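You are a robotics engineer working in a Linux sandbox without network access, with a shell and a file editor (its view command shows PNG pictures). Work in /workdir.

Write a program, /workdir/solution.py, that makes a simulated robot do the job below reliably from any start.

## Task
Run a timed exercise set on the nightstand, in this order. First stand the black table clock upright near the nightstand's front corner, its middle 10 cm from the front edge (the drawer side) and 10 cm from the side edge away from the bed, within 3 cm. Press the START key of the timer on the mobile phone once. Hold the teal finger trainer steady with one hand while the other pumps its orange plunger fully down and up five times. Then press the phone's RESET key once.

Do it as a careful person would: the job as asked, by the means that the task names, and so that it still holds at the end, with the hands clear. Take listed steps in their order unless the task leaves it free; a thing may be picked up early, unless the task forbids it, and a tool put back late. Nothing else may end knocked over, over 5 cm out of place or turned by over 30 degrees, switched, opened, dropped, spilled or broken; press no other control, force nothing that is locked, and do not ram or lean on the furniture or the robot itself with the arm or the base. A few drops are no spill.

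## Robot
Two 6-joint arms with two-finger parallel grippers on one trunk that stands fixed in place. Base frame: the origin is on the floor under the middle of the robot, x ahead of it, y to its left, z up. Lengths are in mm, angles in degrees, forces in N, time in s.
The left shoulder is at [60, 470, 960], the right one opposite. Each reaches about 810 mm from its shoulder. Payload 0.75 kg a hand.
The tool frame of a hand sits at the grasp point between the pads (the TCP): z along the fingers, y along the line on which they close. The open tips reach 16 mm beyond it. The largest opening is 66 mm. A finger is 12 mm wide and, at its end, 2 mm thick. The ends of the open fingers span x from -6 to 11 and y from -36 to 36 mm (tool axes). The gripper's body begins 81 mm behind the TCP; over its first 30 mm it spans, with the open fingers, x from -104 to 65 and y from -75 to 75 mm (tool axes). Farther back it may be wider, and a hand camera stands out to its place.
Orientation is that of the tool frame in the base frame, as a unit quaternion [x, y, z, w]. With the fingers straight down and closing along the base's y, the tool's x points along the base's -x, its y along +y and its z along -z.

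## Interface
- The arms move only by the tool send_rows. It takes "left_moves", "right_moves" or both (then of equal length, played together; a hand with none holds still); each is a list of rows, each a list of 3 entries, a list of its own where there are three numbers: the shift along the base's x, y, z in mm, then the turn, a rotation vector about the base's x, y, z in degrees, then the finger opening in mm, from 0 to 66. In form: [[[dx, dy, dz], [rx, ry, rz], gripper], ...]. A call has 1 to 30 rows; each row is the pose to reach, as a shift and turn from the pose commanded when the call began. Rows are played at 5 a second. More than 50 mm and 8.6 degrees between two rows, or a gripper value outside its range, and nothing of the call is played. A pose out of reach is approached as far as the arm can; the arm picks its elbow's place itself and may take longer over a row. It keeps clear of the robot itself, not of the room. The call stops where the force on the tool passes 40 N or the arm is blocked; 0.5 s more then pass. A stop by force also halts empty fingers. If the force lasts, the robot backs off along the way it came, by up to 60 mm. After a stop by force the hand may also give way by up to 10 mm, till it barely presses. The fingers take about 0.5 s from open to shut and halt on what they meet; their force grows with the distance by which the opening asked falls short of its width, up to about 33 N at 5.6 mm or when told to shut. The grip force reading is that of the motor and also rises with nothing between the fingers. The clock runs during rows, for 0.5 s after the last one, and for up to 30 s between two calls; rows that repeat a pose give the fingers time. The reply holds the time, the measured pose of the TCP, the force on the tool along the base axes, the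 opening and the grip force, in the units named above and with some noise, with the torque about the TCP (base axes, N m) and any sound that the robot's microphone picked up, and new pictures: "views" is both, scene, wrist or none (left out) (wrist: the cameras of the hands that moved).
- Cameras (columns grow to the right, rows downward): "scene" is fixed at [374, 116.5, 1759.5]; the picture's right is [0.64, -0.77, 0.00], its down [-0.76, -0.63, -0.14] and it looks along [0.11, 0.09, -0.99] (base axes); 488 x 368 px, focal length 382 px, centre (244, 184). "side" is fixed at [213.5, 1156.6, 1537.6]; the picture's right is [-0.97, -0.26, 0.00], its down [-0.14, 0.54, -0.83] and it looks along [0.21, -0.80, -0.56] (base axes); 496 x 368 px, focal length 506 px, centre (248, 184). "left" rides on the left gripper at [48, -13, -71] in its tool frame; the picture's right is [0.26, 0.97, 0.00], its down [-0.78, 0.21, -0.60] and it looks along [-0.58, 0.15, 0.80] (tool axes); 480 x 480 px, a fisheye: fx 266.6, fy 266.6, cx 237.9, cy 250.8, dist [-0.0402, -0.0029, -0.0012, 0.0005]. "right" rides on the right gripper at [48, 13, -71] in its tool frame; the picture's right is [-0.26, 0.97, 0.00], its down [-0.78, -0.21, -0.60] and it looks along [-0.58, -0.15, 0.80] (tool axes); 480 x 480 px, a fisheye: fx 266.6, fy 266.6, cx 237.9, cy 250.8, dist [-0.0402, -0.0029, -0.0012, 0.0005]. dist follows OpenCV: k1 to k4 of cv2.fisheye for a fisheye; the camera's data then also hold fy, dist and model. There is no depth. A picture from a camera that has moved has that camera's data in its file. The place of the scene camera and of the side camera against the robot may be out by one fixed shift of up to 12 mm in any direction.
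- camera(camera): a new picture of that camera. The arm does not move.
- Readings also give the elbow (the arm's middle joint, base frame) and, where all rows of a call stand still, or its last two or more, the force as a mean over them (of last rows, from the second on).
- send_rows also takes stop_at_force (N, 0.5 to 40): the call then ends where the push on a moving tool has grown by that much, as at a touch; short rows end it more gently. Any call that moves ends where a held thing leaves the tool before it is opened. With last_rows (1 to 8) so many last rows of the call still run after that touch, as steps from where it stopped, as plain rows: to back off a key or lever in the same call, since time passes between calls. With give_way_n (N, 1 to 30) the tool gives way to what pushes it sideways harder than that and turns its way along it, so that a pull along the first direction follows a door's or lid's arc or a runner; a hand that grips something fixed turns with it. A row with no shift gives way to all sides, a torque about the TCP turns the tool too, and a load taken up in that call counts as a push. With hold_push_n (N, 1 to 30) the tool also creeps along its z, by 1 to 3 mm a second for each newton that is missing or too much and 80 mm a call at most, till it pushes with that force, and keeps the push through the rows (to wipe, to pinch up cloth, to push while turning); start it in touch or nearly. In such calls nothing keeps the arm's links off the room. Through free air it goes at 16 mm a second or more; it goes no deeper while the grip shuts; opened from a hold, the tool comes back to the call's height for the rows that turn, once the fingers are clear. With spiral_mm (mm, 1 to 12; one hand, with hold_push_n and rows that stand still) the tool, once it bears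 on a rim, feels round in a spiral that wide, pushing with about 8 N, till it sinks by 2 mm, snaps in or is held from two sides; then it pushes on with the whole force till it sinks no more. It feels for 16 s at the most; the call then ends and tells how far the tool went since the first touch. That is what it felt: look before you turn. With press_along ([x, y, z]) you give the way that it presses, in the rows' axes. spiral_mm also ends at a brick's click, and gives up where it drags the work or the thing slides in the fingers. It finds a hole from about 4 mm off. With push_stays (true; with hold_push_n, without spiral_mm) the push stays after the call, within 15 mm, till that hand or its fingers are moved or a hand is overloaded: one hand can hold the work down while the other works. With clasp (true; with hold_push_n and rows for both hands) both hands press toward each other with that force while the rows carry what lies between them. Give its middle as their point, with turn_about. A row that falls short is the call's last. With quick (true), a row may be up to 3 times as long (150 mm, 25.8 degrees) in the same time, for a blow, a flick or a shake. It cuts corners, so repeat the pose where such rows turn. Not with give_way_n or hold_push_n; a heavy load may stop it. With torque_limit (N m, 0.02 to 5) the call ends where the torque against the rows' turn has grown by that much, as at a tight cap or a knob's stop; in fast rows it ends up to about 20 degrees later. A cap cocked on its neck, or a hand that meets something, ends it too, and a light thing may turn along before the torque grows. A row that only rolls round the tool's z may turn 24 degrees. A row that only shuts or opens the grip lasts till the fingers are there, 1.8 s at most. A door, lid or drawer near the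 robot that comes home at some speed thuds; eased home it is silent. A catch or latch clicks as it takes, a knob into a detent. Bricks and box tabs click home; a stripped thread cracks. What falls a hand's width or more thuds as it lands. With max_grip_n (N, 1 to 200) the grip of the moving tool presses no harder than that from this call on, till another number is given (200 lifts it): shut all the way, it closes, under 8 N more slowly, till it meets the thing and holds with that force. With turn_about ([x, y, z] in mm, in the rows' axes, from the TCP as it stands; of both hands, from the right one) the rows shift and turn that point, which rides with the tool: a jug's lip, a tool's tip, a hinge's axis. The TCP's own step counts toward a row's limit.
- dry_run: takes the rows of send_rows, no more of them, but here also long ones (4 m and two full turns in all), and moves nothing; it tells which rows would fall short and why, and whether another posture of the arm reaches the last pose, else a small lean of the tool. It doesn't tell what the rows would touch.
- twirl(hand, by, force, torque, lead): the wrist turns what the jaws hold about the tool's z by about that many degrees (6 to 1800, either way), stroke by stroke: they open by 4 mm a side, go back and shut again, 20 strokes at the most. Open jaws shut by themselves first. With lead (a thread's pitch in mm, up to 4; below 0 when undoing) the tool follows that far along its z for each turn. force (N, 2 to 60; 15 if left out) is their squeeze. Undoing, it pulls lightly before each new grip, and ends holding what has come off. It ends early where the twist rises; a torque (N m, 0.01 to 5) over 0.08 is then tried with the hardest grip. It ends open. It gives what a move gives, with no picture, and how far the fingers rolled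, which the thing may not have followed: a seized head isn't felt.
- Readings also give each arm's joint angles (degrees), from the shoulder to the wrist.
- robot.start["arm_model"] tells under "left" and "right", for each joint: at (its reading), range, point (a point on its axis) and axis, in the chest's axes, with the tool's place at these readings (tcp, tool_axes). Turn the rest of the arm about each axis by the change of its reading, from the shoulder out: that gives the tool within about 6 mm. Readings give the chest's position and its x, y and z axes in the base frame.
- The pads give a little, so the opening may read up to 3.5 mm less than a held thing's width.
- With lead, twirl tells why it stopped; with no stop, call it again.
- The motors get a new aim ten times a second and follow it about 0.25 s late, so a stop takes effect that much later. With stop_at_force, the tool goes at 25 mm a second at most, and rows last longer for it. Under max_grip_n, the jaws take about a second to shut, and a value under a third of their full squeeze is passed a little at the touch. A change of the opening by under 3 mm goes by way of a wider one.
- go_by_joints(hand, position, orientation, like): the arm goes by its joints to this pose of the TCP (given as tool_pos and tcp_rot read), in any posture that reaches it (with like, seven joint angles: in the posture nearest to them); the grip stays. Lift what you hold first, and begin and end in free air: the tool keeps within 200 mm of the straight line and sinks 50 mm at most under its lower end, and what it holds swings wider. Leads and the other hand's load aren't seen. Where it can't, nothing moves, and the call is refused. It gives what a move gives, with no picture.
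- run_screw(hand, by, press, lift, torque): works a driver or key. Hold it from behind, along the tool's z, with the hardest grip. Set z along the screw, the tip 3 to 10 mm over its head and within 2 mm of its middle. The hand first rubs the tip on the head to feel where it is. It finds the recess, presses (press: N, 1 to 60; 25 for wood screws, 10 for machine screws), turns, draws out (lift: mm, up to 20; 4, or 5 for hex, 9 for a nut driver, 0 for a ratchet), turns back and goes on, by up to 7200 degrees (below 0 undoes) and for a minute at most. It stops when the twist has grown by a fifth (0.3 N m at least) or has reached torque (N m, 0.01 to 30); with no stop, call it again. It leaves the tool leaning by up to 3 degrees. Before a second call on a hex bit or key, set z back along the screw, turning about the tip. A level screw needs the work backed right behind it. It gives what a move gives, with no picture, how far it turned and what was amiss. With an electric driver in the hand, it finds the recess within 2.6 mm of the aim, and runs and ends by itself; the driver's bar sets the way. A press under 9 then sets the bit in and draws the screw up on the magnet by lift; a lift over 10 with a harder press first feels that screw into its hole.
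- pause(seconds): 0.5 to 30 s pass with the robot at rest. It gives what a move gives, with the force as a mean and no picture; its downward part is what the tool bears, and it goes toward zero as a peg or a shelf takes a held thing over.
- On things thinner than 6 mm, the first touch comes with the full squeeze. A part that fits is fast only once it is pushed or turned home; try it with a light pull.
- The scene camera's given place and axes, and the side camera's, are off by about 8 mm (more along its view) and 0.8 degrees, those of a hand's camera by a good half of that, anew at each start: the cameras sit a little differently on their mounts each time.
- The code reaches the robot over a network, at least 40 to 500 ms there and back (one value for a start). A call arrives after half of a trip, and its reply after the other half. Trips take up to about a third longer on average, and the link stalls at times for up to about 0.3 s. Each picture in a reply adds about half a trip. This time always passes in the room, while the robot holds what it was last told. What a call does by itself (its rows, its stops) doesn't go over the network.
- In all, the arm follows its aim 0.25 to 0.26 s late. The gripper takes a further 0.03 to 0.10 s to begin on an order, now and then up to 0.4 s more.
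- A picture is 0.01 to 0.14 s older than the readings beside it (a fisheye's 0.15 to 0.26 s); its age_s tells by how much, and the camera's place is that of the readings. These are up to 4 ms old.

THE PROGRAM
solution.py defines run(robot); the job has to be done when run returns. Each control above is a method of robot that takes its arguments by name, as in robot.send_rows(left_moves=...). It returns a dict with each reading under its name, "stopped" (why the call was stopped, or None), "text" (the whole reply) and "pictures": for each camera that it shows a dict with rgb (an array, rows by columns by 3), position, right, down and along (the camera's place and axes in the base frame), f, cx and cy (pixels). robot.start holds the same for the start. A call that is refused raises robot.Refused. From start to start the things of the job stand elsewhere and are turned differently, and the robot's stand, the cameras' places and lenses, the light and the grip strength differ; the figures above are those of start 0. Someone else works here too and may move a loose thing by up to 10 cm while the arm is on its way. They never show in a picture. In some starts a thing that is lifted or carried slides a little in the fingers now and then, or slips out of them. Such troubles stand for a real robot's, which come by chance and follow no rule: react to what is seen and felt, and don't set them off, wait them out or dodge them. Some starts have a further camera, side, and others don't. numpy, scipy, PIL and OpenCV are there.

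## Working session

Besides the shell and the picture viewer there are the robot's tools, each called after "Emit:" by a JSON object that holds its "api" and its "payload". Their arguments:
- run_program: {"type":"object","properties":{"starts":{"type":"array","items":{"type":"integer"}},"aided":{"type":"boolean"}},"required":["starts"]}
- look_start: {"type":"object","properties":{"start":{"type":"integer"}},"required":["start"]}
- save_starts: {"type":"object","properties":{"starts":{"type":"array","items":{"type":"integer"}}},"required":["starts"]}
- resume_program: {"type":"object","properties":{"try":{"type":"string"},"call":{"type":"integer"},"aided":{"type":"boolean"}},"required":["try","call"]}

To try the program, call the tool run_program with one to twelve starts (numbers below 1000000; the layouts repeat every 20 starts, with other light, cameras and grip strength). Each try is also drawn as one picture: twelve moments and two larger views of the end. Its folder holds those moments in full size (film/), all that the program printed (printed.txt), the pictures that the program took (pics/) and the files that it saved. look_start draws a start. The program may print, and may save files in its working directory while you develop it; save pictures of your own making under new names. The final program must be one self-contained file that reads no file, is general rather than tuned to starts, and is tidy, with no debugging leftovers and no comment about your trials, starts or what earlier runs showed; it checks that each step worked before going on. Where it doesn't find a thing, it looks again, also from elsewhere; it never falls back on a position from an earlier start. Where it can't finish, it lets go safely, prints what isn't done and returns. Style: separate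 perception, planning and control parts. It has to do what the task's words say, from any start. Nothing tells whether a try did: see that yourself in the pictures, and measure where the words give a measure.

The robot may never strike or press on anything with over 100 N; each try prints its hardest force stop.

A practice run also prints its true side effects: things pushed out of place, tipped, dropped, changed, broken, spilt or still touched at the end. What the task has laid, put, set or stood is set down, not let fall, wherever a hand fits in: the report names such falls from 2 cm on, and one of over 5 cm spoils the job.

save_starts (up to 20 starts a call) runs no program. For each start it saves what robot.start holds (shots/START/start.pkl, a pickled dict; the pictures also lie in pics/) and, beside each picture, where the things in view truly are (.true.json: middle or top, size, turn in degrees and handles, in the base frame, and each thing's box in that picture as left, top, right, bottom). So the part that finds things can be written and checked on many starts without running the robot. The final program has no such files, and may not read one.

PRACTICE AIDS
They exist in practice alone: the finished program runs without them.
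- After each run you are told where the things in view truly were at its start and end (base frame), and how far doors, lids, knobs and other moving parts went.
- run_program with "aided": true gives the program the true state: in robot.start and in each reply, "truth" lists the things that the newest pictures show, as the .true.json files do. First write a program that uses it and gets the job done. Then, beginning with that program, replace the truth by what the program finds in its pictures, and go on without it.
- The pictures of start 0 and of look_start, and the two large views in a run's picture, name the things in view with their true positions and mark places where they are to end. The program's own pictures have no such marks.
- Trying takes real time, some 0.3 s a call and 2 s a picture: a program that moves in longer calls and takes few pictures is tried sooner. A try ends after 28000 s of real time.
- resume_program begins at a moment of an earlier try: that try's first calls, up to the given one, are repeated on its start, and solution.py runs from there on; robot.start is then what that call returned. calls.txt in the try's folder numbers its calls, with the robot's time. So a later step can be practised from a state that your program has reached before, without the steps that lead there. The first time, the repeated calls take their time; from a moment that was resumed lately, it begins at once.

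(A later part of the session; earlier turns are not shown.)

View /workdir/dev/a.png

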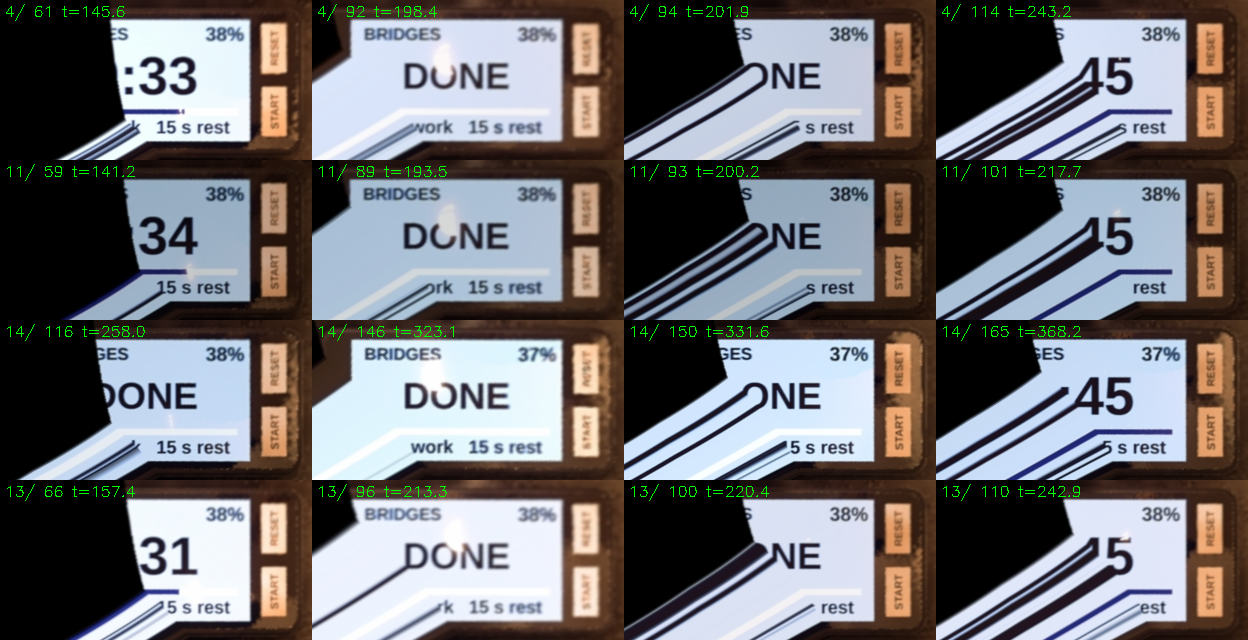

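```bash
cd /workdir && ls && wc -l src/*.py && cat src/p0_head.py src/p1_vision.py
```

```text
dev
pics
runs
shots
solution.py
src
start0
   70 src/p0_head.py
  328 src/p1_vision.py
  226 src/p2_scene.py
  167 src/p3_plan.py
  184 src/p4_control.py
  216 src/p5_job.py
 1191 total
"""Runs a timed exercise set on a nightstand with a two-armed robot.

Lengths are in mm, angles in degrees, forces in N.
"""
import contextlib
import itertools

import cv2
import numpy as np
from scipy.spatial import ConvexHull
from scipy.spatial.distance import cdist
from scipy.spatial.transform import Rotation

HANDS = ('left', 'right')
UP = np.array([0., 0., 1.])
TOP_HEIGHT = 735.
FISHEYE_RADIUS = 275
WORK_AREA = (520., 80.)
SEEN = 0.4


class Failure(Exception):
    """A step of the job cannot be done."""


def unit(vectors):
    return vectors / (np.linalg.norm(vectors, axis=-1, keepdims=True) + 1e-12)


def rotation(vector):
    return cv2.Rodrigues(np.radians(np.asarray(vector, float)))[0]


def turn_between(old, new):
    return Rotation.from_matrix(new @ old.T).as_rotvec(degrees=True)


def yawed(angle):
    return rotation((0, 0, angle))


def wrapped(angle, period=360):
    return (angle + period / 2) % period - period / 2


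class Pose:
    """A place and the three axes (as columns) of a frame."""

    def __init__(self, position, axes):
        self.position, self.axes = np.array(position, float), axes

    def world(self, points):
        return np.asarray(points, float) @ self.axes.T + self.position

    def local(self, points):
        return (np.asarray(points, float) - self.position) @ self.axes

    def moved(self, shift, turn=(0, 0, 0)):
        return Pose(self.position + shift, rotation(turn) @ self.axes)

    def to(self, other):
        """The shift and the turn that lead from this pose to the other."""
        return other.position - self.position, turn_between(self.axes, other.axes)



    def line_to(self, other, count):
        """That many evenly spaced poses on the way to the other, which is the last of them."""
        shift, turn = self.to(other)
        return [self.moved(shift * k / count, turn * k / count) for k in range(1, count + 1)]
# =============================================================================
# Perception: pictures, and outline models fitted to them
# =============================================================================

# Ways in which the inside of an outline differs from its surroundings, as weights on R, G, B.
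CONTRASTS = {
    'bright': [(.33, .33, .33)],
    'dark': [(-.33, -.33, -.33)],
    'screen': [(-.25, .2, .7)],
    'teal': [(-1.4, 1.2, .4)],
    'orange': [(1., -.35, -.35), (.15, .1, .05)],
    'lacquer': [(-.45, -.45, -.45), (.25, .25, .25)],
    'tabletop': [(-.33, -.33, -.33), (-.6, -1., 2.2)],
}
DIRECTIONS = 16


class Part:
    """A piece of a thing: a convex 'solid', a flat 'patch' or an open 'line'.

    Corners of patches and lines run counter-clockwise as seen. A 'slab' is a patch of which only
    those edges count that the camera sees from the inner side."""

    def __init__(self, kind, corners, contrast=None):
        self.kind, self.corners, self.contrast = kind, np.array(corners, float), contrast
        if kind == 'solid':
            self.faces = np.unique(ConvexHull(self.corners).equations.round(3), axis=0)
        else:
            self.normal = unit(np.cross(self.corners, np.roll(self.corners, -1, 0)).sum(0))

    def rim(self, eye):
        """The outline seen from eye as a counter-clockwise path; None if it is turned away."""
        rays = self.corners - eye
        along = unit(rays.mean(0))
        if self.kind == 'line':
            return self.corners
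        if self.kind != 'solid':
            return np.vstack([self.corners, self.corners[:1]]) if along @ self.normal < -0.2 else None
        if (rays @ along).min() < 1:
            return None
        across = unit(np.cross(along, np.eye(3)[np.argmin(abs(along))]))
        seen = rays @ np.stack([across, np.cross(across, along)], 1) / (rays @ along)[:, None]
        order = cv2.convexHull(np.float32(1000 * seen), returnPoints=False).ravel()
        return self.corners[[*order, order[0]]]

    def distance(self, points):
        """How far the points lie outside this solid, at the least."""
        return (points @ self.faces[:, :3].T + self.faces[:, 3]).max(-1)

    def hides(self, points, eye):
        """Which of the points lie behind or in this solid, seen from eye."""
        height = points @ self.faces[:, :3].T + self.faces[:, 3] + 0.7
        rate = (eye - points) @ self.faces[:, :3].T
        crossing = -height / np.where(abs(rate) < 1e-9, 1e-9, rate)
        enter = np.where(rate < 0, crossing, 0).max(1).clip(0)
        return enter < np.where(rate >= 0, crossing, 1).min(1)


class Thing:
    """A model standing on the tabletop; pose is its x, y and turn."""

    def __init__(self, name, parts, pose=(0, 0, 0), symmetry=360):
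        self.name, self.parts, self.symmetry = name, parts, symmetry
        self.pose = np.array(pose, float)

    def at(self, pose):
        return Thing(self.name, self.parts, pose, self.symmetry)

    def world(self, points):
        return np.asarray(points, float) @ yawed(self.pose[2]).T + (*self.pose[:2], TOP_HEIGHT)

    def local(self, points):
        return (np.asarray(points, float) - (*self.pose[:2], TOP_HEIGHT)) @ yawed(self.pose[2])


class View:
    """A picture and its camera.

    error (shift, then turn about pivot) corrects the camera's pose; it is believed to lie within
    doubt of expected."""

    def __init__(self, picture, position, axes, pivot, expected, doubt):
        self.image = cv2.GaussianBlur(np.float32(picture['rgb']), (0, 0), 0.6)
        self.level = cv2.GaussianBlur(self.image.mean(2), (0, 0), 4) + 20
        self.focal, self.centre = picture['f'], np.array([picture['cx'], picture['cy']])
        self.distortion = picture['dist'] if picture.get('model') == 'fisheye' else None
        self.position, self.axes, self.pivot = position, axes, pivot
        self.expected, self.doubt = np.array(expected, float), np.array(doubt, float)
        self.error = self.expected.copy()
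        self.usable = np.zeros(self.level.shape, np.uint8)
        self.usable[3:-3, 3:-3] = 1
        if self.distortion is not None:
            rows, columns = np.indices(self.level.shape)
            self.usable[np.hypot(columns - self.centre[0], rows - self.centre[1]) > FISHEYE_RADIUS] = 0
        self._edge_maps = {}

    def pose(self, error=None):
        error = self.error if error is None else error
        turn = rotation(error[3:])
        return self.pivot + error[:3] + turn @ (self.position - self.pivot), turn @ self.axes

    def project(self, points, error=None):
        position, axes = self.pose(error)
        ray = (points - position) @ axes
        if self.distortion is None:
            return ray[..., :2] / np.maximum(ray[..., 2:], 1) * self.focal + self.centre
        radius = np.hypot(ray[..., 0], ray[..., 1]) + 1e-9
        angle = np.arctan2(radius, ray[..., 2])
        bend = np.polyval([*self.distortion[::-1], 1], np.minimum(angle, 1.5) ** 2)
        return ray[..., :2] * (self.focal * angle * bend / radius)[..., None] + self.centre

    def index(self, pixels):
        rows, columns = self.level.shape
        return (pixels[..., 1] + .5).clip(0, rows - 1).astype(int), (pixels[..., 0] + .5).clip(0, columns - 1).astype(int)

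    def colours(self, pixels):
        return cv2.remap(self.image, np.float32(pixels), None, cv2.INTER_LINEAR, borderMode=cv2.BORDER_REPLICATE)

    def blank(self, points, margin):
        """Leave out the part of the picture that the hull of these points covers."""
        position, axes = self.pose()
        points = points[(points - position) @ axes[:, 2] > -10]
        if len(points):
            hull = cv2.convexHull(self.project(points).clip(-2000, 2000).astype(np.int32))
            cv2.fillConvexPoly(self.usable, hull, 0)
            cv2.polylines(self.usable, [hull], True, 0, 2 * margin)

    def edge_map(self, contrast, spread):
        """Per direction, how clear an edge of this contrast lies within spread pixels (0 to 1)."""
        if (contrast, spread) not in self._edge_maps:
            maps = np.zeros((DIRECTIONS, *self.level.shape), np.float32)
            for weights in CONTRASTS[contrast]:
                feature = cv2.GaussianBlur(self.image @ np.float32(weights), (0, 0), 0.7)
                dx, dy = (-cv2.Sobel(feature, cv2.CV_32F, *order) / 3 / self.level for order in ((1, 0), (0, 1)))
                size = np.hypot(dx, dy) + 1e-6
                clear = clarity(size) * self.usable
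                for k, angle in enumerate(np.arange(DIRECTIONS) * 2 * np.pi / DIRECTIONS):
                    cosine = np.maximum((dx * float(np.cos(angle)) + dy * float(np.sin(angle))) / size, 0)
                    maps[k] = np.maximum(maps[k], clear * np.square(np.square(np.square(cosine))))
            disc = cv2.getStructuringElement(cv2.MORPH_ELLIPSE, (2 * spread + 1,) * 2)
            maps = np.array([cv2.GaussianBlur(cv2.dilate(m, disc), (0, 0), spread / 2) for m in maps])
            maps[:, self.usable == 0] = 0.3
            self._edge_maps[contrast, spread] = maps
        return self._edge_maps[contrast, spread]


def clarity(step):
    """Maps a colour step, relative to the local brightness, to 0..1."""
    return step ** 2 / (step ** 2 + 0.17 ** 2)


def outline(view, thing, others=(), spacing=4):
    """Unhidden points on the thing's outlines, their tangents (its own frame) and contrasts."""
    eye = view.pose()[0]
    own_eye = thing.local(eye)
    points, tangents, contrasts = [np.zeros((0, 3))], [np.zeros((0, 3))], []
    for part in thing.parts:
        rim = part.rim(own_eye) if part.contrast else None
        if rim is None:
            continue
        sides = np.diff(rim, axis=0)
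        ends = np.cumsum(np.linalg.norm(sides, axis=1))
        step = max(spacing * np.linalg.norm(rim.mean(0) - own_eye) / view.focal, ends[-1] / 200)
        run = np.arange(step / 2, ends[-1], step)
        side = np.searchsorted(ends, run)
        tangent = unit(sides[side])
        point = rim[side] + sides[side] - tangent * (ends[side] - run)[:, None]
        shown = np.ones(len(run), bool)
        if part.kind == 'slab':
            shown = ((own_eye - point) * np.cross(tangent, part.normal)).sum(1) < 30
        for solid in thing.parts:
            if solid is not part and solid.kind == 'solid':
                shown &= ~solid.hides(point, own_eye)
        for other in others:
            for solid in other.parts:
                if other.name != thing.name and solid.kind == 'solid':
                    shown &= ~solid.hides(other.local(thing.world(point)), other.local(eye))
        points.append(point[shown])
        tangents.append(tangent[shown])
        contrasts += [part.contrast] * int(shown.sum())
    return np.concatenate(points), np.concatenate(tangents), np.array(contrasts, str)


def in_picture(view, points, tangents):
    """Pixels of outline points, and the outward normals there."""
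    pixels = view.project(points)
    along = unit(view.project(points + 0.1 * tangents) - pixels)
    return pixels, np.stack([-along[..., 1], along[..., 0]], -1)


def nearest_edges(view, pixels, normals, contrasts, reach):
    """For each pixel, the offset along its normal of the best edge within reach, and its clarity."""
    offsets = np.arange(-reach - 1.5, reach + 1.6, 0.5)
    lines = pixels[:, None] + normals[:, None] * offsets[:, None]
    along = normals[:, None, ::-1] * (1, -1)
    profile = sum(view.colours(lines + k * along) for k in (-1.5, 0, 1.5)) / 3
    step = (profile[:, :-4] - profile[:, 4:]) * 1.3 / view.level[view.index(pixels)][:, None, None]
    response = np.zeros(step.shape[:2])
    for contrast in set(contrasts):
        chosen = contrasts == contrast
        response[chosen] = (step[chosen] @ np.transpose(CONTRASTS[contrast])).max(2)
    before, peak, after = response[:, :-2], response[:, 1:-1], response[:, 2:]
    offsets = offsets[3:-3]
    clear = clarity(peak) * (peak > np.maximum(before, 0)) * (peak >= after) * view.usable[view.index(lines[:, 3:-3])]
    best = (clear * np.sqrt(abs(peak)) ** 0.5 * np.exp(-(offsets / reach) ** 2)).argmax(1)
    pick = np.arange(len(best)), best
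    bend = np.maximum(2 * peak[pick] - before[pick] - after[pick], 1e-6)
    return offsets[best] + (0.25 * (after[pick] - before[pick]) / bend).clip(-.25, .25), clear[pick]


def matched_outline(view, thing, others, reach):
    """The usable outline points (own frame), their pixels and normals, edge offsets and clarities."""
    points, tangents, contrasts = outline(view, thing, others)
    pixels, normals = in_picture(view, thing.world(points), tangents @ yawed(thing.pose[2]).T)
    shown = view.usable[view.index(pixels)] > 0
    if shown.sum() < 4:
        return None
    edges = nearest_edges(view, pixels[shown], normals[shown], contrasts[shown], reach)
    return points[shown], pixels[shown], normals[shown], *edges


def fit(views, things, free, reaches=(8, 6, 4, 3, 2.5, 2.5), others=()):
    """Adjusts the views' errors and the poses of the free things till the outlines lie on edges."""
    size = 6 * len(views) + 3 * len(free)
    for reach in reaches:
        rows, offsets, clarities = [np.zeros((0, size))], [[]], [[]]
        for v, view in enumerate(views):
            for thing in things:
                match = matched_outline(view, thing, [*things, *others], reach)
                if match is None:
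                    continue
                points, pixels, normals, offset, clear = match
                moved = {6 * v + k: view.project(thing.world(points), view.error + 0.01 * np.eye(6)[k]) for k in range(6)}
                for k in range(3 if thing in free else 0):
                    nudged = thing.at(thing.pose + 0.01 * np.eye(3)[k])
                    moved[6 * len(views) + 3 * free.index(thing) + k] = view.project(nudged.world(points))
                rows.append(np.zeros((len(points), size)))
                for column, shifted in moved.items():
                    rows[-1][:, column] = ((shifted - pixels) * normals).sum(1) / 0.01
                offsets.append(offset)
                clarities.append(clear)
        rows, offsets, clarities = map(np.concatenate, (rows, offsets, clarities))
        stiffness = np.concatenate([view.doubt for view in views] + [[30., 30., 20.]] * len(free)) ** -2.
        pull = np.concatenate([view.expected - view.error for view in views] + [np.zeros(3 * len(free))])
        change, scale = np.zeros(size), reach / 3
        for _ in range(5):
            weights = clarities / (1 + ((offsets - rows @ change) / scale) ** 2) / (2 + 2 * scale ** 2)
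            change = np.linalg.solve(rows.T * weights @ rows + np.diag(stiffness), rows.T * weights @ offsets + stiffness * pull)
        for v, view in enumerate(views):
            view.error = view.error + change[6 * v:6 * v + 6]
        for thing, step in zip(free, change[6 * len(views):].reshape(-1, 3)):
            thing.pose = thing.pose + step


def agreement(views, thing, others=()):
    """The share of the thing's outline that lies on a clear edge; little outline in view counts less."""
    found, count = 0., 12
    for view in views:
        slack = max(1.8, 1.3 * view.focal / max(80, np.linalg.norm(view.pose()[0] - thing.world((0, 0, 30)))))
        match = matched_outline(view, thing, others, round(slack + 1))
        if match is not None:
            found += (match[4] * np.exp(-(match[3] / slack) ** 2)).sum()
            count += len(match[4])
    return found / count


def points_in_view(view, thing, others):
    return view.usable[view.index(view.project(thing.world(outline(view, thing, others)[0])))].sum()


def align(view, things):
    """Fits the view to the things as they stand, from several turns unless the first is good."""
    weights = [min(points_in_view(view, thing, things), 80) + 1 for thing in things]
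    results = []
    for turn in np.vstack([np.zeros(3), 4 * np.eye(3), -4 * np.eye(3)]):
        view.error = view.expected + np.r_[0, 0, 0, turn]
        fit([view], things, [], (24, 16, 10, 6, 4))
        results.append((np.average([agreement([view], thing, things) for thing in things], weights=weights), view.error))
        if results[-1][0] > 0.5:
            break
    view.error = max(results, key=lambda result: result[0])[1]


def candidates(views, thing, middle, radius, turns, step, count):
    """The most promising distinct poses of the thing within radius of middle."""
    tiles = int(np.ceil(radius / 70))
    centres = (np.arange(tiles) * 2 + 1 - tiles) * radius / tiles
    within = np.arange(-radius / tiles + step / 2, radius / tiles, step)
    grid = np.stack(np.meshgrid(within, within, [0.]), -1).reshape(-1, 3)
    poses, scores = [], []
    for x, y, turn in itertools.product(centres, centres, turns):
        guess = thing.at((middle[0] + x, middle[1] + y, turn))
        total, used = np.zeros(len(grid)), 4
        for view in views:
            distance = np.linalg.norm(view.pose()[0] - guess.world((0, 0, 0)))
            spread = 2 ** int(np.clip(np.round(np.log2(0.6 * step * view.focal / distance)), 1, 3))
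            points, tangents, contrasts = outline(view, guess, spacing=9)
            points, tangents = guess.world(points), tangents @ yawed(turn).T
            normals = in_picture(view, points, tangents)[1]
            direction = np.round(np.arctan2(normals[:, 1], normals[:, 0]) * DIRECTIONS / 2 / np.pi).astype(int)
            for contrast in set(contrasts):
                chosen = contrasts == contrast
                rows, columns = view.index(view.project(points[chosen] + grid[:, None]))
                total += view.edge_map(contrast, spread)[direction[chosen] % DIRECTIONS, rows, columns].sum(1)
            used += len(points)
        poses.append(guess.pose + grid)
        scores.append(total / used)
    poses, scores, best = np.concatenate(poses), np.concatenate(scores), []
    for _ in range(count):
        best.append(poses[scores.argmax()])
        close = np.linalg.norm(poses[:, :2] - best[-1][:2], axis=1) < 2 * step
        scores[close & (abs(wrapped(poses[:, 2] - best[-1][2], thing.symmetry)) < 25)] = -1
    return best


def best_fit(views, thing, poses, others=(), reaches=(10, 7, 5, 3, 2.5, 2.5)):
    """Fits from each pose and keeps the best: returns the placed thing and its agreement."""
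    initial, results = [view.error for view in views], []
    for pose in poses:
        guess = thing.at(pose)
        fit(views, [guess, *others], [guess], reaches)
        results.append((agreement(views, guess, others), guess, [view.error for view in views]))
        for view, error in zip(views, initial):
            view.error = error
    score, guess, errors = max(results, key=lambda result: result[0])
    for view, error in zip(views, errors):
        view.error = error
    return guess, score
```

```bash
cd /workdir && cat src/p2_scene.py
```

```text
# =============================================================================
# Perception: the things on the nightstand, and where they and the hands are
# =============================================================================

def oblong(length, width, radius=0., middle=(0, 0)):
    angles = np.radians(np.linspace(0, 90, 4 if radius else 1))
    corner = np.stack([length / 2 + radius * (np.cos(angles) - 1), width / 2 + radius * (np.sin(angles) - 1)], 1)
    return np.vstack([corner, corner[::-1] * (-1, 1), -corner, corner[::-1] * (1, -1)]) + middle


def circle(radius, stop=345):
    angles = np.radians(np.arange(0, stop + 1, 15))
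    return radius * np.stack([np.cos(angles), np.sin(angles)], 1)


def level(shape, *heights):
    return [(x, y, z) for z in heights for x, y in shape]


def upright(shape, *depths):
    return [(x, y, z) for y in depths for x, z in shape]


def block(xs, ys, zs):
    return list(itertools.product(xs, ys, zs))


def filled(corners, steps=5):
    """The corners and points on all the lines between them."""
    corners, share = np.asarray(corners, float), np.linspace(0, 1, steps)[:, None, None, None]
    return np.unique((corners[:, None] * share + corners * (1 - share)).reshape(-1, 3).round(1), axis=0)


# The nightstand's x runs along its front edge toward the bed, its y toward the drawer side.
TOP_SIZE = np.array([621., 541.])
NIGHTSTAND = Thing('nightstand', [Part('slab', level(oblong(*TOP_SIZE), 0), 'tabletop')], symmetry=180)

SCREEN_MIDDLE = np.array([-5., 0., 9.5])
KEYS = {'START': np.array([52.7, -14.1, 10.5]), 'RESET': np.array([52.7, 14.1, 10.5])}
BAR_END = np.array([31., -14.2, 9.5])  # on the timer's bar, dark only while the time is full
PHONE = Thing('phone', [Part('patch', level(oblong(94.9, 54.9), 0) + SCREEN_MIDDLE, 'screen'),
                        *(Part('patch', level(oblong(11.3, 22.3), -0.5) + key, 'bright') for key in KEYS.values()),
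                        Part('solid', level(oblong(134, 67), 0, 9))])

TRAINER_TOP, PLUNGER_TOP, PLUNGER_TRAVEL = 34., 64., 15.
TRAINER = Thing('trainer', [Part('solid', level(oblong(73.6, 93.3, 7), 7.5, 28.5) + level(oblong(62.5, 82.2, 1.5), 34), 'teal'),
                            Part('solid', level(circle(21.9), 57, 61.6), 'orange')], symmetry=180)

CLOCK_HEIGHT = 133.
CLOCK_ARCH = [*circle(41.5, 180) + (0, 90.8), (-41.5, 18.2), (41.5, 18.2)]
CLOCK = Thing('clock', [Part('solid', level(oblong(90.8, 57, 3), 1, 18.2), 'bright'),
                        Part('solid', upright(CLOCK_ARCH, -22.9, 22.9), 'lacquer')], symmetry=180)

# One finger in the tool frame, with y counted outward from its pad.
FINGER_EDGES = [(18.2, 16.2, -22), (10.5, 0, 16), (0.1, 0, 16), (-13.4, 3.6, -23)]
FINGER_SHAPES = [[(10.5, 0, 16), (0, 0, 16), (-26, 0, -60), (-26, 30, -60), (22, 23, -38), (22, 0, -38)],
                 block((10, 33), (0, 30), (-47, -60)) + block((-26, 25), (0, 32), (-78,))]
# The rest of a hand: rail, hand camera, camera bracket and motor.
BODY_SHAPES = [block((-28, 38), (-75, 75), (-81, -111)), block((35, 66), (-30, 30), (-56, -105)),
               block((-104, -28), (-25, 25), (-81, -140)), block((-35, 35), (-32, 32), (-111, -215))]


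def finger(points, gap, side):
    return (np.asarray(points, float) + (0, gap / 2, 0)) * (1, side, 1)


def finger_shapes(gap):
    return [finger(shape, gap, side) for shape in FINGER_SHAPES for side in (-1, 1)]


def camera_pose(picture):
    axes = Rotation.from_matrix(np.stack([picture['right'], picture['down'], picture['along']], 1))
    return np.array(picture['position'], float), axes.as_matrix()


def read_pose(reply, hand):
    return Pose(np.array(reply[hand + '_tool_pos'], float), Rotation.from_quat(reply[hand + '_tcp_rot']).as_matrix())


def finger_view(reply, hand, edges):
    """The hand camera's view in the tool frame, and the fingers' edges as a thing in it."""
    picture, tool, gap = reply['pictures'][hand], read_pose(reply, hand), reply[hand + '_finger_gap']
    position, axes = camera_pose(picture)
    position = tool.local(position) + TOP_HEIGHT * UP
    view = View(picture, position, tool.axes.T @ axes, position, np.zeros(6), [4, 4, 4, .3, .3, .3])
    return view, Thing('fingers', [Part('line', finger(edges, gap, side)[::side], 'dark') for side in (-1, 1)])


def camera_mount(opened, shut, hand):
    """How far the hand's camera sits off its mount, and how well that explains the open and the shut fingers."""
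    view, fingers = finger_view(opened, hand, FINGER_EDGES)
    shut_view, shut_fingers = finger_view(shut, hand, FINGER_EDGES[:2])
    results = []
    for shift in block(*[(-6, 0, 6)] * 3):
        view.error = np.r_[shift, 0., 0., 0.]
        fit([view], [fingers], [], (12, 8, 5, 3, 2.5, 2.5))
        shut_view.error = view.error
        results.append((view.error, np.sqrt(agreement([view], fingers) * agreement([shut_view], shut_fingers))))
    mount, score = max(results, key=lambda result: result[1])
    shut_view.error, shut_view.expected, shut_view.doubt = mount, mount, shut_view.doubt / 4
    fit([shut_view], [shut_fingers], [], (3, 2.5))
    return shut_view.error, score


def search(views, model, middle, radius, turns, others=(), step=12):
    """The best placing of the model within radius of middle, and its agreement with the views."""
    return best_fit(views, model, candidates(views, model, middle, radius, turns, step, 4), others)


def align_on_phone(views):
    """Finds the phone's lit screen in each view, and shifts the views till they agree on its place."""
    phones, scores = zip(*(search([view], PHONE, WORK_AREA, 280, range(0, 180, 12)) for view in views))
    places, trust = np.array([phone.pose[:2] for phone in phones]), np.where(np.array(scores) > SEEN, scores, 0)
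    backed = (np.linalg.norm(places[:, None] - places, axis=2) < 90) * trust
    chosen = np.argmax(backed.sum(1) + [0.1 / view.doubt[3] for view in views] * (trust > 0))
    best = phones[chosen]
    for view, phone, backing in zip(views, phones, backed[chosen]):
        turn = yawed(wrapped(best.pose[2] - phone.pose[2], 180))
        pivot = best.world(SCREEN_MIDDLE) + turn @ (view.pivot + view.error[:3] - phone.world(SCREEN_MIDDLE))
        aligned = np.r_[pivot - view.pivot, turn_between(np.eye(3), turn @ rotation(view.error[3:]))]
        view.error = aligned if backing else view.expected.copy()
    return best_fit(views, PHONE, [best.pose, (*best.world(2 * SCREEN_MIDDLE)[:2], best.pose[2] + 180)])[0]


def find_all(views):
    things = [align_on_phone(views)]
    for model, radius, turns in ((TRAINER, 280, range(0, 180, 15)), (NIGHTSTAND, 210, range(13, 78, 4)),
                                 (CLOCK, 350, range(0, 180, 15))):
        things.append(search(views, model, things[0].pose, radius, turns, things)[0])
        fit(views, things, things, (6, 4, 3))
    return things


def share_seen(views, thing, things):
    """The agreement in the two views that show the thing best."""
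    return np.mean(sorted(agreement([view], thing, things) for view in views)[-2:])


def is_missing(view, thing, things):
    """Whether a loose thing should be in plain view and is not."""
    plain = thing.name != 'nightstand' and points_in_view(view, thing, things) > 60
    return plain and agreement([view], thing, things) < 0.2


def has_moved(view, thing, others):
    """Whether the thing fits the view badly, or clearly better somewhere else."""
    score = agreement([view], thing, others)
    if not 0.25 < score < 0.6:
        return score <= 0.25
    rival, rival_score = search([view], thing, thing.pose, 110, thing.pose[2] + np.array([-12, 0, 12]), others, step=7)
    return rival_score > score + 0.08 and np.linalg.norm(rival.pose[:2] - thing.pose[:2]) > 5


def bar_is_full(view, phone):
    """Whether the timer's bar reaches its end; None if that spot is hidden or washed out."""
    patch = np.stack(np.meshgrid(np.arange(-3.5, 3.6, .5), np.arange(-3, 3.1, .5), [0]), -1)[:, :, 0]
    pixels = view.project(phone.world(BAR_END + patch))
    if not view.usable[view.index(pixels)].all():
        return None
    red = view.colours(pixels)[..., 0]
    if np.percentile(red.min(0), 25) < 0.7 * red.max():
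        return True
    return False if red.min() < 245 else None


class Scene:
    """Where the things are, and how far each hand truly lies from its readings."""

    def __init__(self):
        self.things = {}
        self.mounts = {hand: np.zeros(6) for hand in HANDS}
        self.errors = {hand: np.zeros(6) for hand in HANDS}

    def true_pose(self, reading, hand):
        return reading.moved(self.errors[hand][:3], self.errors[hand][3:])

    def reading_for(self, pose, hand):
        return pose.moved(-self.errors[hand][:3], -self.errors[hand][3:])

    def view(self, reply, camera, tracking=False):
        """The camera's picture with the hands left out. In tracking, a hand's error changes little."""
        picture = reply['pictures'][camera]
        position, axes = camera_pose(picture)
        if camera in HANDS:
            tool, mount = read_pose(reply, camera), self.mounts[camera]
            belief = (self.errors[camera], [5, 5, 5, 2, 2, 2]) if tracking else (np.zeros(6), [6, 6, 6, 3, 3, 3])
            view = View(picture, position + tool.axes @ mount[:3], rotation(tool.axes @ mount[3:]) @ axes, tool.position, *belief)
        else:
            view = View(picture, position, axes, position, np.zeros(6), [9, 9, 11, .6, .6, .6])
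        for hand in HANDS:
            shapes, tool = finger_shapes(reply[hand + '_finger_gap']), read_pose(reply, hand)
            if hand == camera:
                tool = tool.moved(view.error[:3], view.error[3:])
            else:
                shapes, tool = shapes + BODY_SHAPES, self.true_pose(tool, hand)
            for shape in shapes:
                view.blank(tool.world(filled(shape)), 4)
        return view

    def survey(self, replies):
        """Finds all things afresh in the cameras' replies. Returns the names of those not seen."""
        views = {camera: self.view(reply, camera) for camera, reply in replies.items()}
        things = find_all(list(views.values()))
        self.things = {thing.name: thing for thing in things if share_seen(views.values(), thing, things) > SEEN}
        for hand in HANDS:
            self.errors[hand] = views[hand].error
        return [thing.name for thing in things if thing.name not in self.things]

    def track(self, reply, hand, name):
        """Refines the hand's error and the named thing's place; False if things are not as known."""
        view = self.view(reply, hand, tracking=True)
        things = {thing.name: thing.at(thing.pose) for thing in self.things.values()}
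        wanted, others = things[name], [thing for thing in things.values() if thing.name != name]
        align(view, [wanted, *others])
        fit([view], [wanted, *others], [wanted], (10, 6, 4, 3, 2.5))
        error = view.error
        if any(is_missing(view, thing, things.values()) for thing in others) or has_moved(view, wanted, others):
            return False
        self.things, self.errors[hand] = things, error
        return True

    def timer_is_full(self, reply, hand):
        """Reads the timer's bar in a picture in which the phone has been tracked."""
        return bar_is_full(self.view(reply, hand, tracking=True), self.things['phone'])
```

```bash
cd /workdir && cat src/p3_plan.py
```

```text
# =============================================================================
# Planning: poses of the hands that are in reach and clear of things
# =============================================================================

TIP = np.array([10., 0., 16.])  # the corner of the shut fingers that touches, in the tool frame
GRASP_HEIGHT = 100.
OPEN, SHUT = 66., 0.
APPROACH, STANDOFF = 150., 80.  # how far from the grasp the open hand takes its first and its last look
HOVER = 30.  # how far above a thing the fingertips take their last look
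TRAVEL_HEIGHT = TOP_HEIGHT + CLOCK_HEIGHT + 45
CARRY_LIFT = PLUNGER_TOP + 25
KEY_AIM = np.array([-2., 0., 1.])  # from a key's middle to where the tip lands, in the phone's frame
GOAL = np.array([100 - TOP_SIZE[0] / 2, TOP_SIZE[1] / 2 - 100, 0])

# Balls (x, y, z, radius) round a hand, with room for its errors.
FINGER_BALLS = np.array([(6, 1, 10, 7), (3, 4, -5, 13), (1, 9, -25, 21), (5, 12, -52, 30)], float)
BODY_BALLS = np.array([*((5, y, -99, 33) for y in (-54, -27, 0, 27, 54)), (50, 0, -76, 30), (-45, 0, -118, 28),
                       (-82, 0, -106, 36), (0, 0, -140, 42), (0, 0, -190, 46)], float)


def hand_axes(heading, tilt, roll=0):
    """Fingers that lean by tilt from straight down toward heading; unrolled, they close level."""
    return yawed(heading) @ rotation((0, 180 - tilt, 0)) @ yawed(roll)


class Arm:
    """The geometry of one arm."""

    def __init__(self, start, hand):
        model = start['arm_model'][hand]
        chest = Pose(start['chest position'], np.transpose(start['chest axes']))
        joints = chest.world([model['point'][1], model['point'][3], model['point'][5], model['tcp']])
        self.name, self.shoulder = hand, joints[0]
        self.upper_arm, self.forearm, self.hand_length = np.linalg.norm(np.diff(joints, axis=0), axis=1)

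    def heading(self, point):
        return np.degrees(np.arctan2(point[1] - self.shoulder[1], point[0] - self.shoulder[0]))

    def wrist(self, pose):
        return pose.world((0, 0, -self.hand_length))

    def shoulder_axis(self, pose):
        return unit(np.cross(self.wrist(pose) - self.shoulder, UP))

    def elbow(self, pose):
        span = self.wrist(pose) - self.shoulder
        length = np.linalg.norm(span)
        cosine = (self.upper_arm ** 2 + length ** 2 - self.forearm ** 2) / (2 * self.upper_arm * length)
        turn = rotation(self.shoulder_axis(pose) * np.degrees(np.arccos(min(cosine, 1))))
        return self.shoulder + turn @ unit(span) * self.upper_arm

    def spare_reach(self, pose):
        return self.upper_arm + self.forearm - np.linalg.norm(self.wrist(pose) - self.shoulder)

    def strain(self, pose):
        """A cost for a nearly straight elbow, or for a wrist that is nearly straight or near its stop."""
        bend = np.degrees(np.arccos(unit(self.wrist(pose) - self.elbow(pose)) @ pose.axes[:, 2]))
        spare = self.spare_reach(pose)
        return (0.25 * max(0, 65 - spare) + 0.6 * max(0, 40 - spare) + 5 * max(0, 15 - spare)
                + 0.5 * max(0, 20 - bend, 5 * (bend - 95)) + 4 * max(0, 12 - bend))

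    def swung(self, pose, rise):
        """The pose raised by the shoulder joint alone, so that the other joints' friction plays no part."""
        axis, span = self.shoulder_axis(pose), pose.position - self.shoulder
        radius = np.linalg.norm(np.cross(axis, span))
        turn = axis * np.degrees(np.arcsin((span[2] + rise) / radius) - np.arcsin(span[2] / radius))
        return pose.moved(rotation(turn) @ span - span, turn)

    def above(self, pose, height):
        """The pose raised till the fingertips are at that height: swung at first, then drawn back."""
        rise = max(0, height - pose.world(TIP)[2])
        pose = self.swung(pose, min(rise, HOVER))
        return pose.moved(pose.axes[:, 2] * max(0, rise - HOVER) / min(pose.axes[2, 2], -0.6))

    def balls(self, pose, gap=0):
        fingers = [np.c_[finger(FINGER_BALLS[:, :3], gap, side), FINGER_BALLS[:, 3]] for side in (-1, 1)]
        hand = np.vstack([*fingers, BODY_BALLS])
        forearm = np.linspace(self.wrist(pose), self.elbow(pose), 7)[1:]
        return np.vstack([np.c_[pose.world(hand[:, :3]), hand[:, 3]], np.c_[forearm, np.full(6, 45)]])


def clearance(balls, things, touched=None):
    """The least room between the balls and the things, but for the part that is to be touched."""
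    return min((part.distance(thing.local(balls[:, :3])) - balls[:, 3]).min()
               for thing in things for part in thing.parts if part.kind == 'solid' and part is not touched)


def crowding(room):
    return max(0, 12 - room) + 3 * max(0, 2 - room)


def touch_options(scene, arm, points, touched, tilts=range(15, 56, 8)):
    """Ways to come down on one of the points with shut fingers, as (cost, pose, balls), best first."""
    options = []
    for point, aside, tilt, roll in itertools.product(points, range(-60, 61, 20), tilts, (-50, -25, 0, 25, 50)):
        axes = hand_axes(arm.heading(point) + aside, tilt, roll)
        pose = Pose(point - axes @ TIP, axes)
        awkward = 0.04 * abs(aside) + 0.05 * abs(roll) + 0.008 * (tilt - 20) ** 2
        if awkward + arm.strain(scene.reading_for(pose, arm.name)) < 40:
            way = [pose, *(arm.above(pose, height) for height in np.linspace(point[2] + HOVER, TRAVEL_HEIGHT, 4))]
            strain = max(arm.strain(scene.reading_for(stage, arm.name)) for stage in way)
            balls = np.vstack([arm.balls(stage) for stage in way])
            options.append((awkward + strain + crowding(clearance(balls, scene.things.values(), touched)), pose, balls))
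    return sorted(options, key=lambda option: option[0])


def cheapest(options, what):
    """The plan of the best (cost, plan) option, if it is good enough."""
    cost, plan = min(options, key=lambda option: option[0], default=(np.inf, None))
    if cost > 80:
        raise Failure(f'no clear way in reach to {what}')
    return plan


def plan_key(scene, arm, key):
    """The axes of the hand for pressing the key."""
    options = touch_options(scene, arm, [scene.things['phone'].world(KEYS[key])], PHONE.parts[-1], range(26, 45, 3))
    return cheapest([(cost, pose.axes) for cost, pose, _ in options], f'the {key} key')


def plan_exercise(scene, holder, pumper):
    """The spot on the trainer (its own frame) and the axes for holding it, and the axes for pumping."""
    trainer = scene.things['trainer']
    spots = trainer.world(block((-22, 0, 22), (-33, 33), (TRAINER_TOP,)))
    holds = touch_options(scene, holder, spots, TRAINER.parts[0])[:80]
    pumps = touch_options(scene, pumper, [trainer.world(PLUNGER_TOP * UP)], TRAINER.parts[1])[:80]
    options = []
    for hold_cost, hold, _ in holds:
        holding = holder.balls(hold)
        for pump_cost, pump, way in pumps:
            pumping = np.vstack([way, pumper.balls(pump.moved(-PLUNGER_TRAVEL * UP))])
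            room = (cdist(holding[:, :3], pumping[:, :3]) - holding[:, 3:] - pumping[:, 3]).min()
            options.append((hold_cost + pump_cost + 2 * crowding(room), (trainer.local(hold.world(TIP)), hold.axes, pump.axes)))
    return cheapest(options, 'hold and pump the trainer')


def grasp_pose(clock, heading, tilt, backed=0.):
    """The hand across the clock's thickness, from the end that suits the heading, or that far before it."""
    axes = hand_axes(heading + wrapped(clock.pose[2] - heading, 180), tilt)
    return Pose(clock.world(GRASP_HEIGHT * UP) - backed * axes[:, 2], axes)


def plan_clock(scene, arm):
    """The heading and tilt for grasping the clock, and the clock as it is to stand."""
    def strain(*poses):
        return max(arm.strain(scene.reading_for(pose, arm.name)) for pose in poses)

    clock, nightstand = scene.things['clock'], scene.things['nightstand']
    others = [thing for thing in scene.things.values() if thing is not clock]
    foot = filled(level(oblong(91, 57), 5))
    heading, options = arm.heading(clock.pose), []
    heading += wrapped(clock.pose[2] - heading, 180)
    for tilt in range(26, 69, 3):
        grasp = grasp_pose(clock, heading, tilt)
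        grasp_cost = strain(*(grasp_pose(clock, heading, tilt, backed) for backed in (0, STANDOFF, APPROACH)))
        grasp_cost += crowding(clearance(arm.balls(grasp, OPEN), others)) + 0.1 * tilt
        for offset, aside in itertools.product([(0, 0), *circle(12)[::3]], range(-30, 31, 10)):
            place = nightstand.world(GOAL + (*offset, 0))
            placed = clock.at((*place[:2], arm.heading(place) + aside))
            pose = grasp_pose(placed, placed.pose[2], tilt)
            room = clearance(np.vstack([arm.balls(pose, OPEN), np.c_[placed.world(foot), np.zeros(len(foot))]]), others)
            cost = strain(pose, arm.above(pose, TRAVEL_HEIGHT), *grasp.line_to(pose, 4)[1:-1]) + crowding(room)
            cost += 0.8 * np.hypot(*offset) + 0.1 * abs(placed.pose[2] - heading)
            options.append((grasp_cost + cost, (heading, tilt, placed)))
    return cheapest(options, 'move the clock')
```

```bash
cd /workdir && cat src/p4_control.py
```

```text
# =============================================================================
# Control: moving one hand
# =============================================================================

SAG, DROOP = 38., 10.  # how far a rising and a sinking arm stay under their command


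class Upset(Exception):
    """Something was not as expected; the step has to look again and start over."""


class Link:
    """The robot and its newest readings and pictures."""

    def __init__(self, robot):
        self.robot, self.reply = robot, robot.start

    def call(self, control, **arguments):
        self.reply = {**self.reply, 'heard': None, **getattr(self.robot, control)(**arguments)}
        return self.reply


class Hand:
    """Moves one arm. Poses are true ones; commands are in the terms of the arm's readings."""

    def __init__(self, link, scene, name):
        self.link, self.scene, self.name = link, scene, name
        self.arm = Arm(link.robot.start, name)
        self.command = self.reading
        self.opening = OPEN
        self.free_lag = 0.  # the lag when it last came down through free air

    @property
    def reading(self):
        return read_pose(self.link.reply, self.name)

    @property
    def pose(self):
        return self.scene.true_pose(self.reading, self.name)

    @property
    def tip(self):
        return self.pose.world(TIP)

    @property
    def gap(self):
        return self.link.reply[self.name + '_finger_gap']

    @property
    def lag(self):
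        """How far the hand stays above its command."""
        return self.reading.position[2] - self.command.position[2]

    @property
    def push(self):
        """The lag that comes from bearing on something; 2 mm of it are about 1 N."""
        return self.lag - self.free_lag

    def command_for(self, pose, rise=DROOP):
        return self.arm.swung(self.scene.reading_for(pose, self.name), rise)

    def send(self, control, command, **arguments):
        reply = self.link.call(control, **arguments)
        if reply['stopped'] or 'out of reach' in reply['text']:
            self.command = self.reading
            raise Upset(f"the {self.name} hand fell short ({reply['stopped'] or 'out of reach'})")
        self.command = command

    def play(self, commands, opening=None, pace=35., rest=1, look=False):
        """Goes through the commands on straight lines, at pace mm a row."""
        self.opening = self.opening if opening is None else opening
        path = []
        for start, end in zip([self.command, *commands], commands):
            shift, turn = start.to(end)
            path += start.line_to(end, int(max(np.linalg.norm(shift) / pace, np.linalg.norm(turn) / 7)) + 1)
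        path += path[-1:] * rest
        for first in range(0, len(path), 30):
            part = path[first:first + 30]
            rows = [[shift.tolist(), turn.tolist(), self.opening] for shift, turn in map(self.command.to, part)]
            views = 'wrist' if look and first + 30 >= len(path) else 'none'
            self.send('send_rows', part[-1], **{self.name + '_moves': rows}, views=views)

    def swing(self, rise, **options):
        self.play([self.arm.swung(self.command, rise)], **options)

    def wait(self, seconds):
        self.play([self.command], rest=round(5 * seconds) - 1)

    def lift(self, height, **options):
        """Swings up till the fingertips are about at that height."""
        for _ in range(4):
            self.swing(height - self.tip[2] + max(self.lag + SAG, 0), **options)
            if self.tip[2] > height - 5:
                return
        raise Upset(f'the {self.name} hand does not rise')

    def withdraw(self):
        """Rises off what it touches and clear of all things."""
        if self.tip[2] < TRAVEL_HEIGHT - 20:
            clear = self.command_for(self.arm.above(self.pose, TRAVEL_HEIGHT), SAG)
            self.play([self.arm.swung(self.command, self.lag + SAG + 15), clear], rest=0)

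    def travel(self, pose, **options):
        """Withdraws and goes across to the pose; going by the joints takes the wrist through straight."""
        self.withdraw()
        command = self.command_for(pose, SAG)
        posture = [*self.link.reply[self.name + '_joint angles'][:4], 0, 0, 0]
        with contextlib.suppress(self.link.robot.Refused):
            self.send('go_by_joints', command, hand=self.name, position=command.position.tolist(),
                      orientation=Rotation.from_matrix(command.axes).as_quat().tolist(), like=posture)
        self.play([command], **options)

    def check(self, name):
        """Tracks the named thing in the picture of the last move."""
        if not self.scene.track(self.link.reply, self.name, name):
            raise Upset(f'the {name} or a thing beside it is not where it was')

    def steer(self, name, miss, tolerance):
        """Shifts the hand, looking each time, till the miss that it measures is small."""
        for _ in range(8):
            self.check(name)
            if np.linalg.norm(miss()) < tolerance:
                return
            if np.linalg.norm(miss()) > 35:
                break
            self.play([self.command.moved(miss())], rest=2, look=True)
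        raise Upset(f'the {self.name} hand does not settle at the {name}')

    def hover(self, name, spot, axes, tolerance):
        """Brings the shut fingertips to where a swing down lands them on the spot of the named thing."""
        def target():
            return self.scene.things[name].world(spot)

        def above(height):
            return self.arm.above(Pose(target() - axes @ TIP, axes), height)

        def miss():
            return (target() - self.arm.swung(self.pose, target()[2] - self.tip[2]).world(TIP)) * (1, 1, 0)

        self.travel(above(TRAVEL_HEIGHT), opening=SHUT, look=True)
        for height in sorted({TOP_HEIGHT + PLUNGER_TOP, target()[2]}, reverse=True):
            self.check(name)
            self.play([self.command_for(above(height + HOVER))], rest=2, look=True)
        self.free_lag = self.lag
        self.steer(name, miss, tolerance)

    def bear(self, height, push, pace):
        """Swings down till it pushes that hard on what the fingertips should meet at the height."""
        for _ in range(6):
            self.swing(self.push - push - max(self.tip[2] - height, 0), pace=pace)
            if self.push > push - 4:
                return
        raise Upset(f'the {self.name} hand meets nothing')

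    def sink(self, height):
        """Swings down in steps till the fingertips, at most at that height, are at a hard stop."""
        while self.push < 50:
            before = self.tip[2]
            self.swing(-6, pace=10)
            if before - self.tip[2] < 0.7 and self.tip[2] < height:
                return
        raise Upset(f'the {self.name} hand is stopped too early')

    def creep(self, height):
        """Presses a key whose top is at the height; returns whether it clicked.

        A driven press bounces on the key and counts twice, so the hand stops just above it and
        is left to settle by its own weight."""
        for gap in (9., 2.5, 2.5):
            if self.tip[2] > height + gap + 1:
                self.swing(self.push - (self.tip[2] - height - gap), pace=15)
                self.free_lag = self.lag
        heights = []
        while self.push < 8 and len(heights) < 60:
            self.wait(1.2)
            if 'click' in str(self.link.reply['heard']):
                self.wait(5)
                return True
            heights.append(self.tip[2])
            if len(heights) % 4 == 0 and heights[-4] - heights[-1] < 0.15:
                self.swing(-1.5)
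        return False
```

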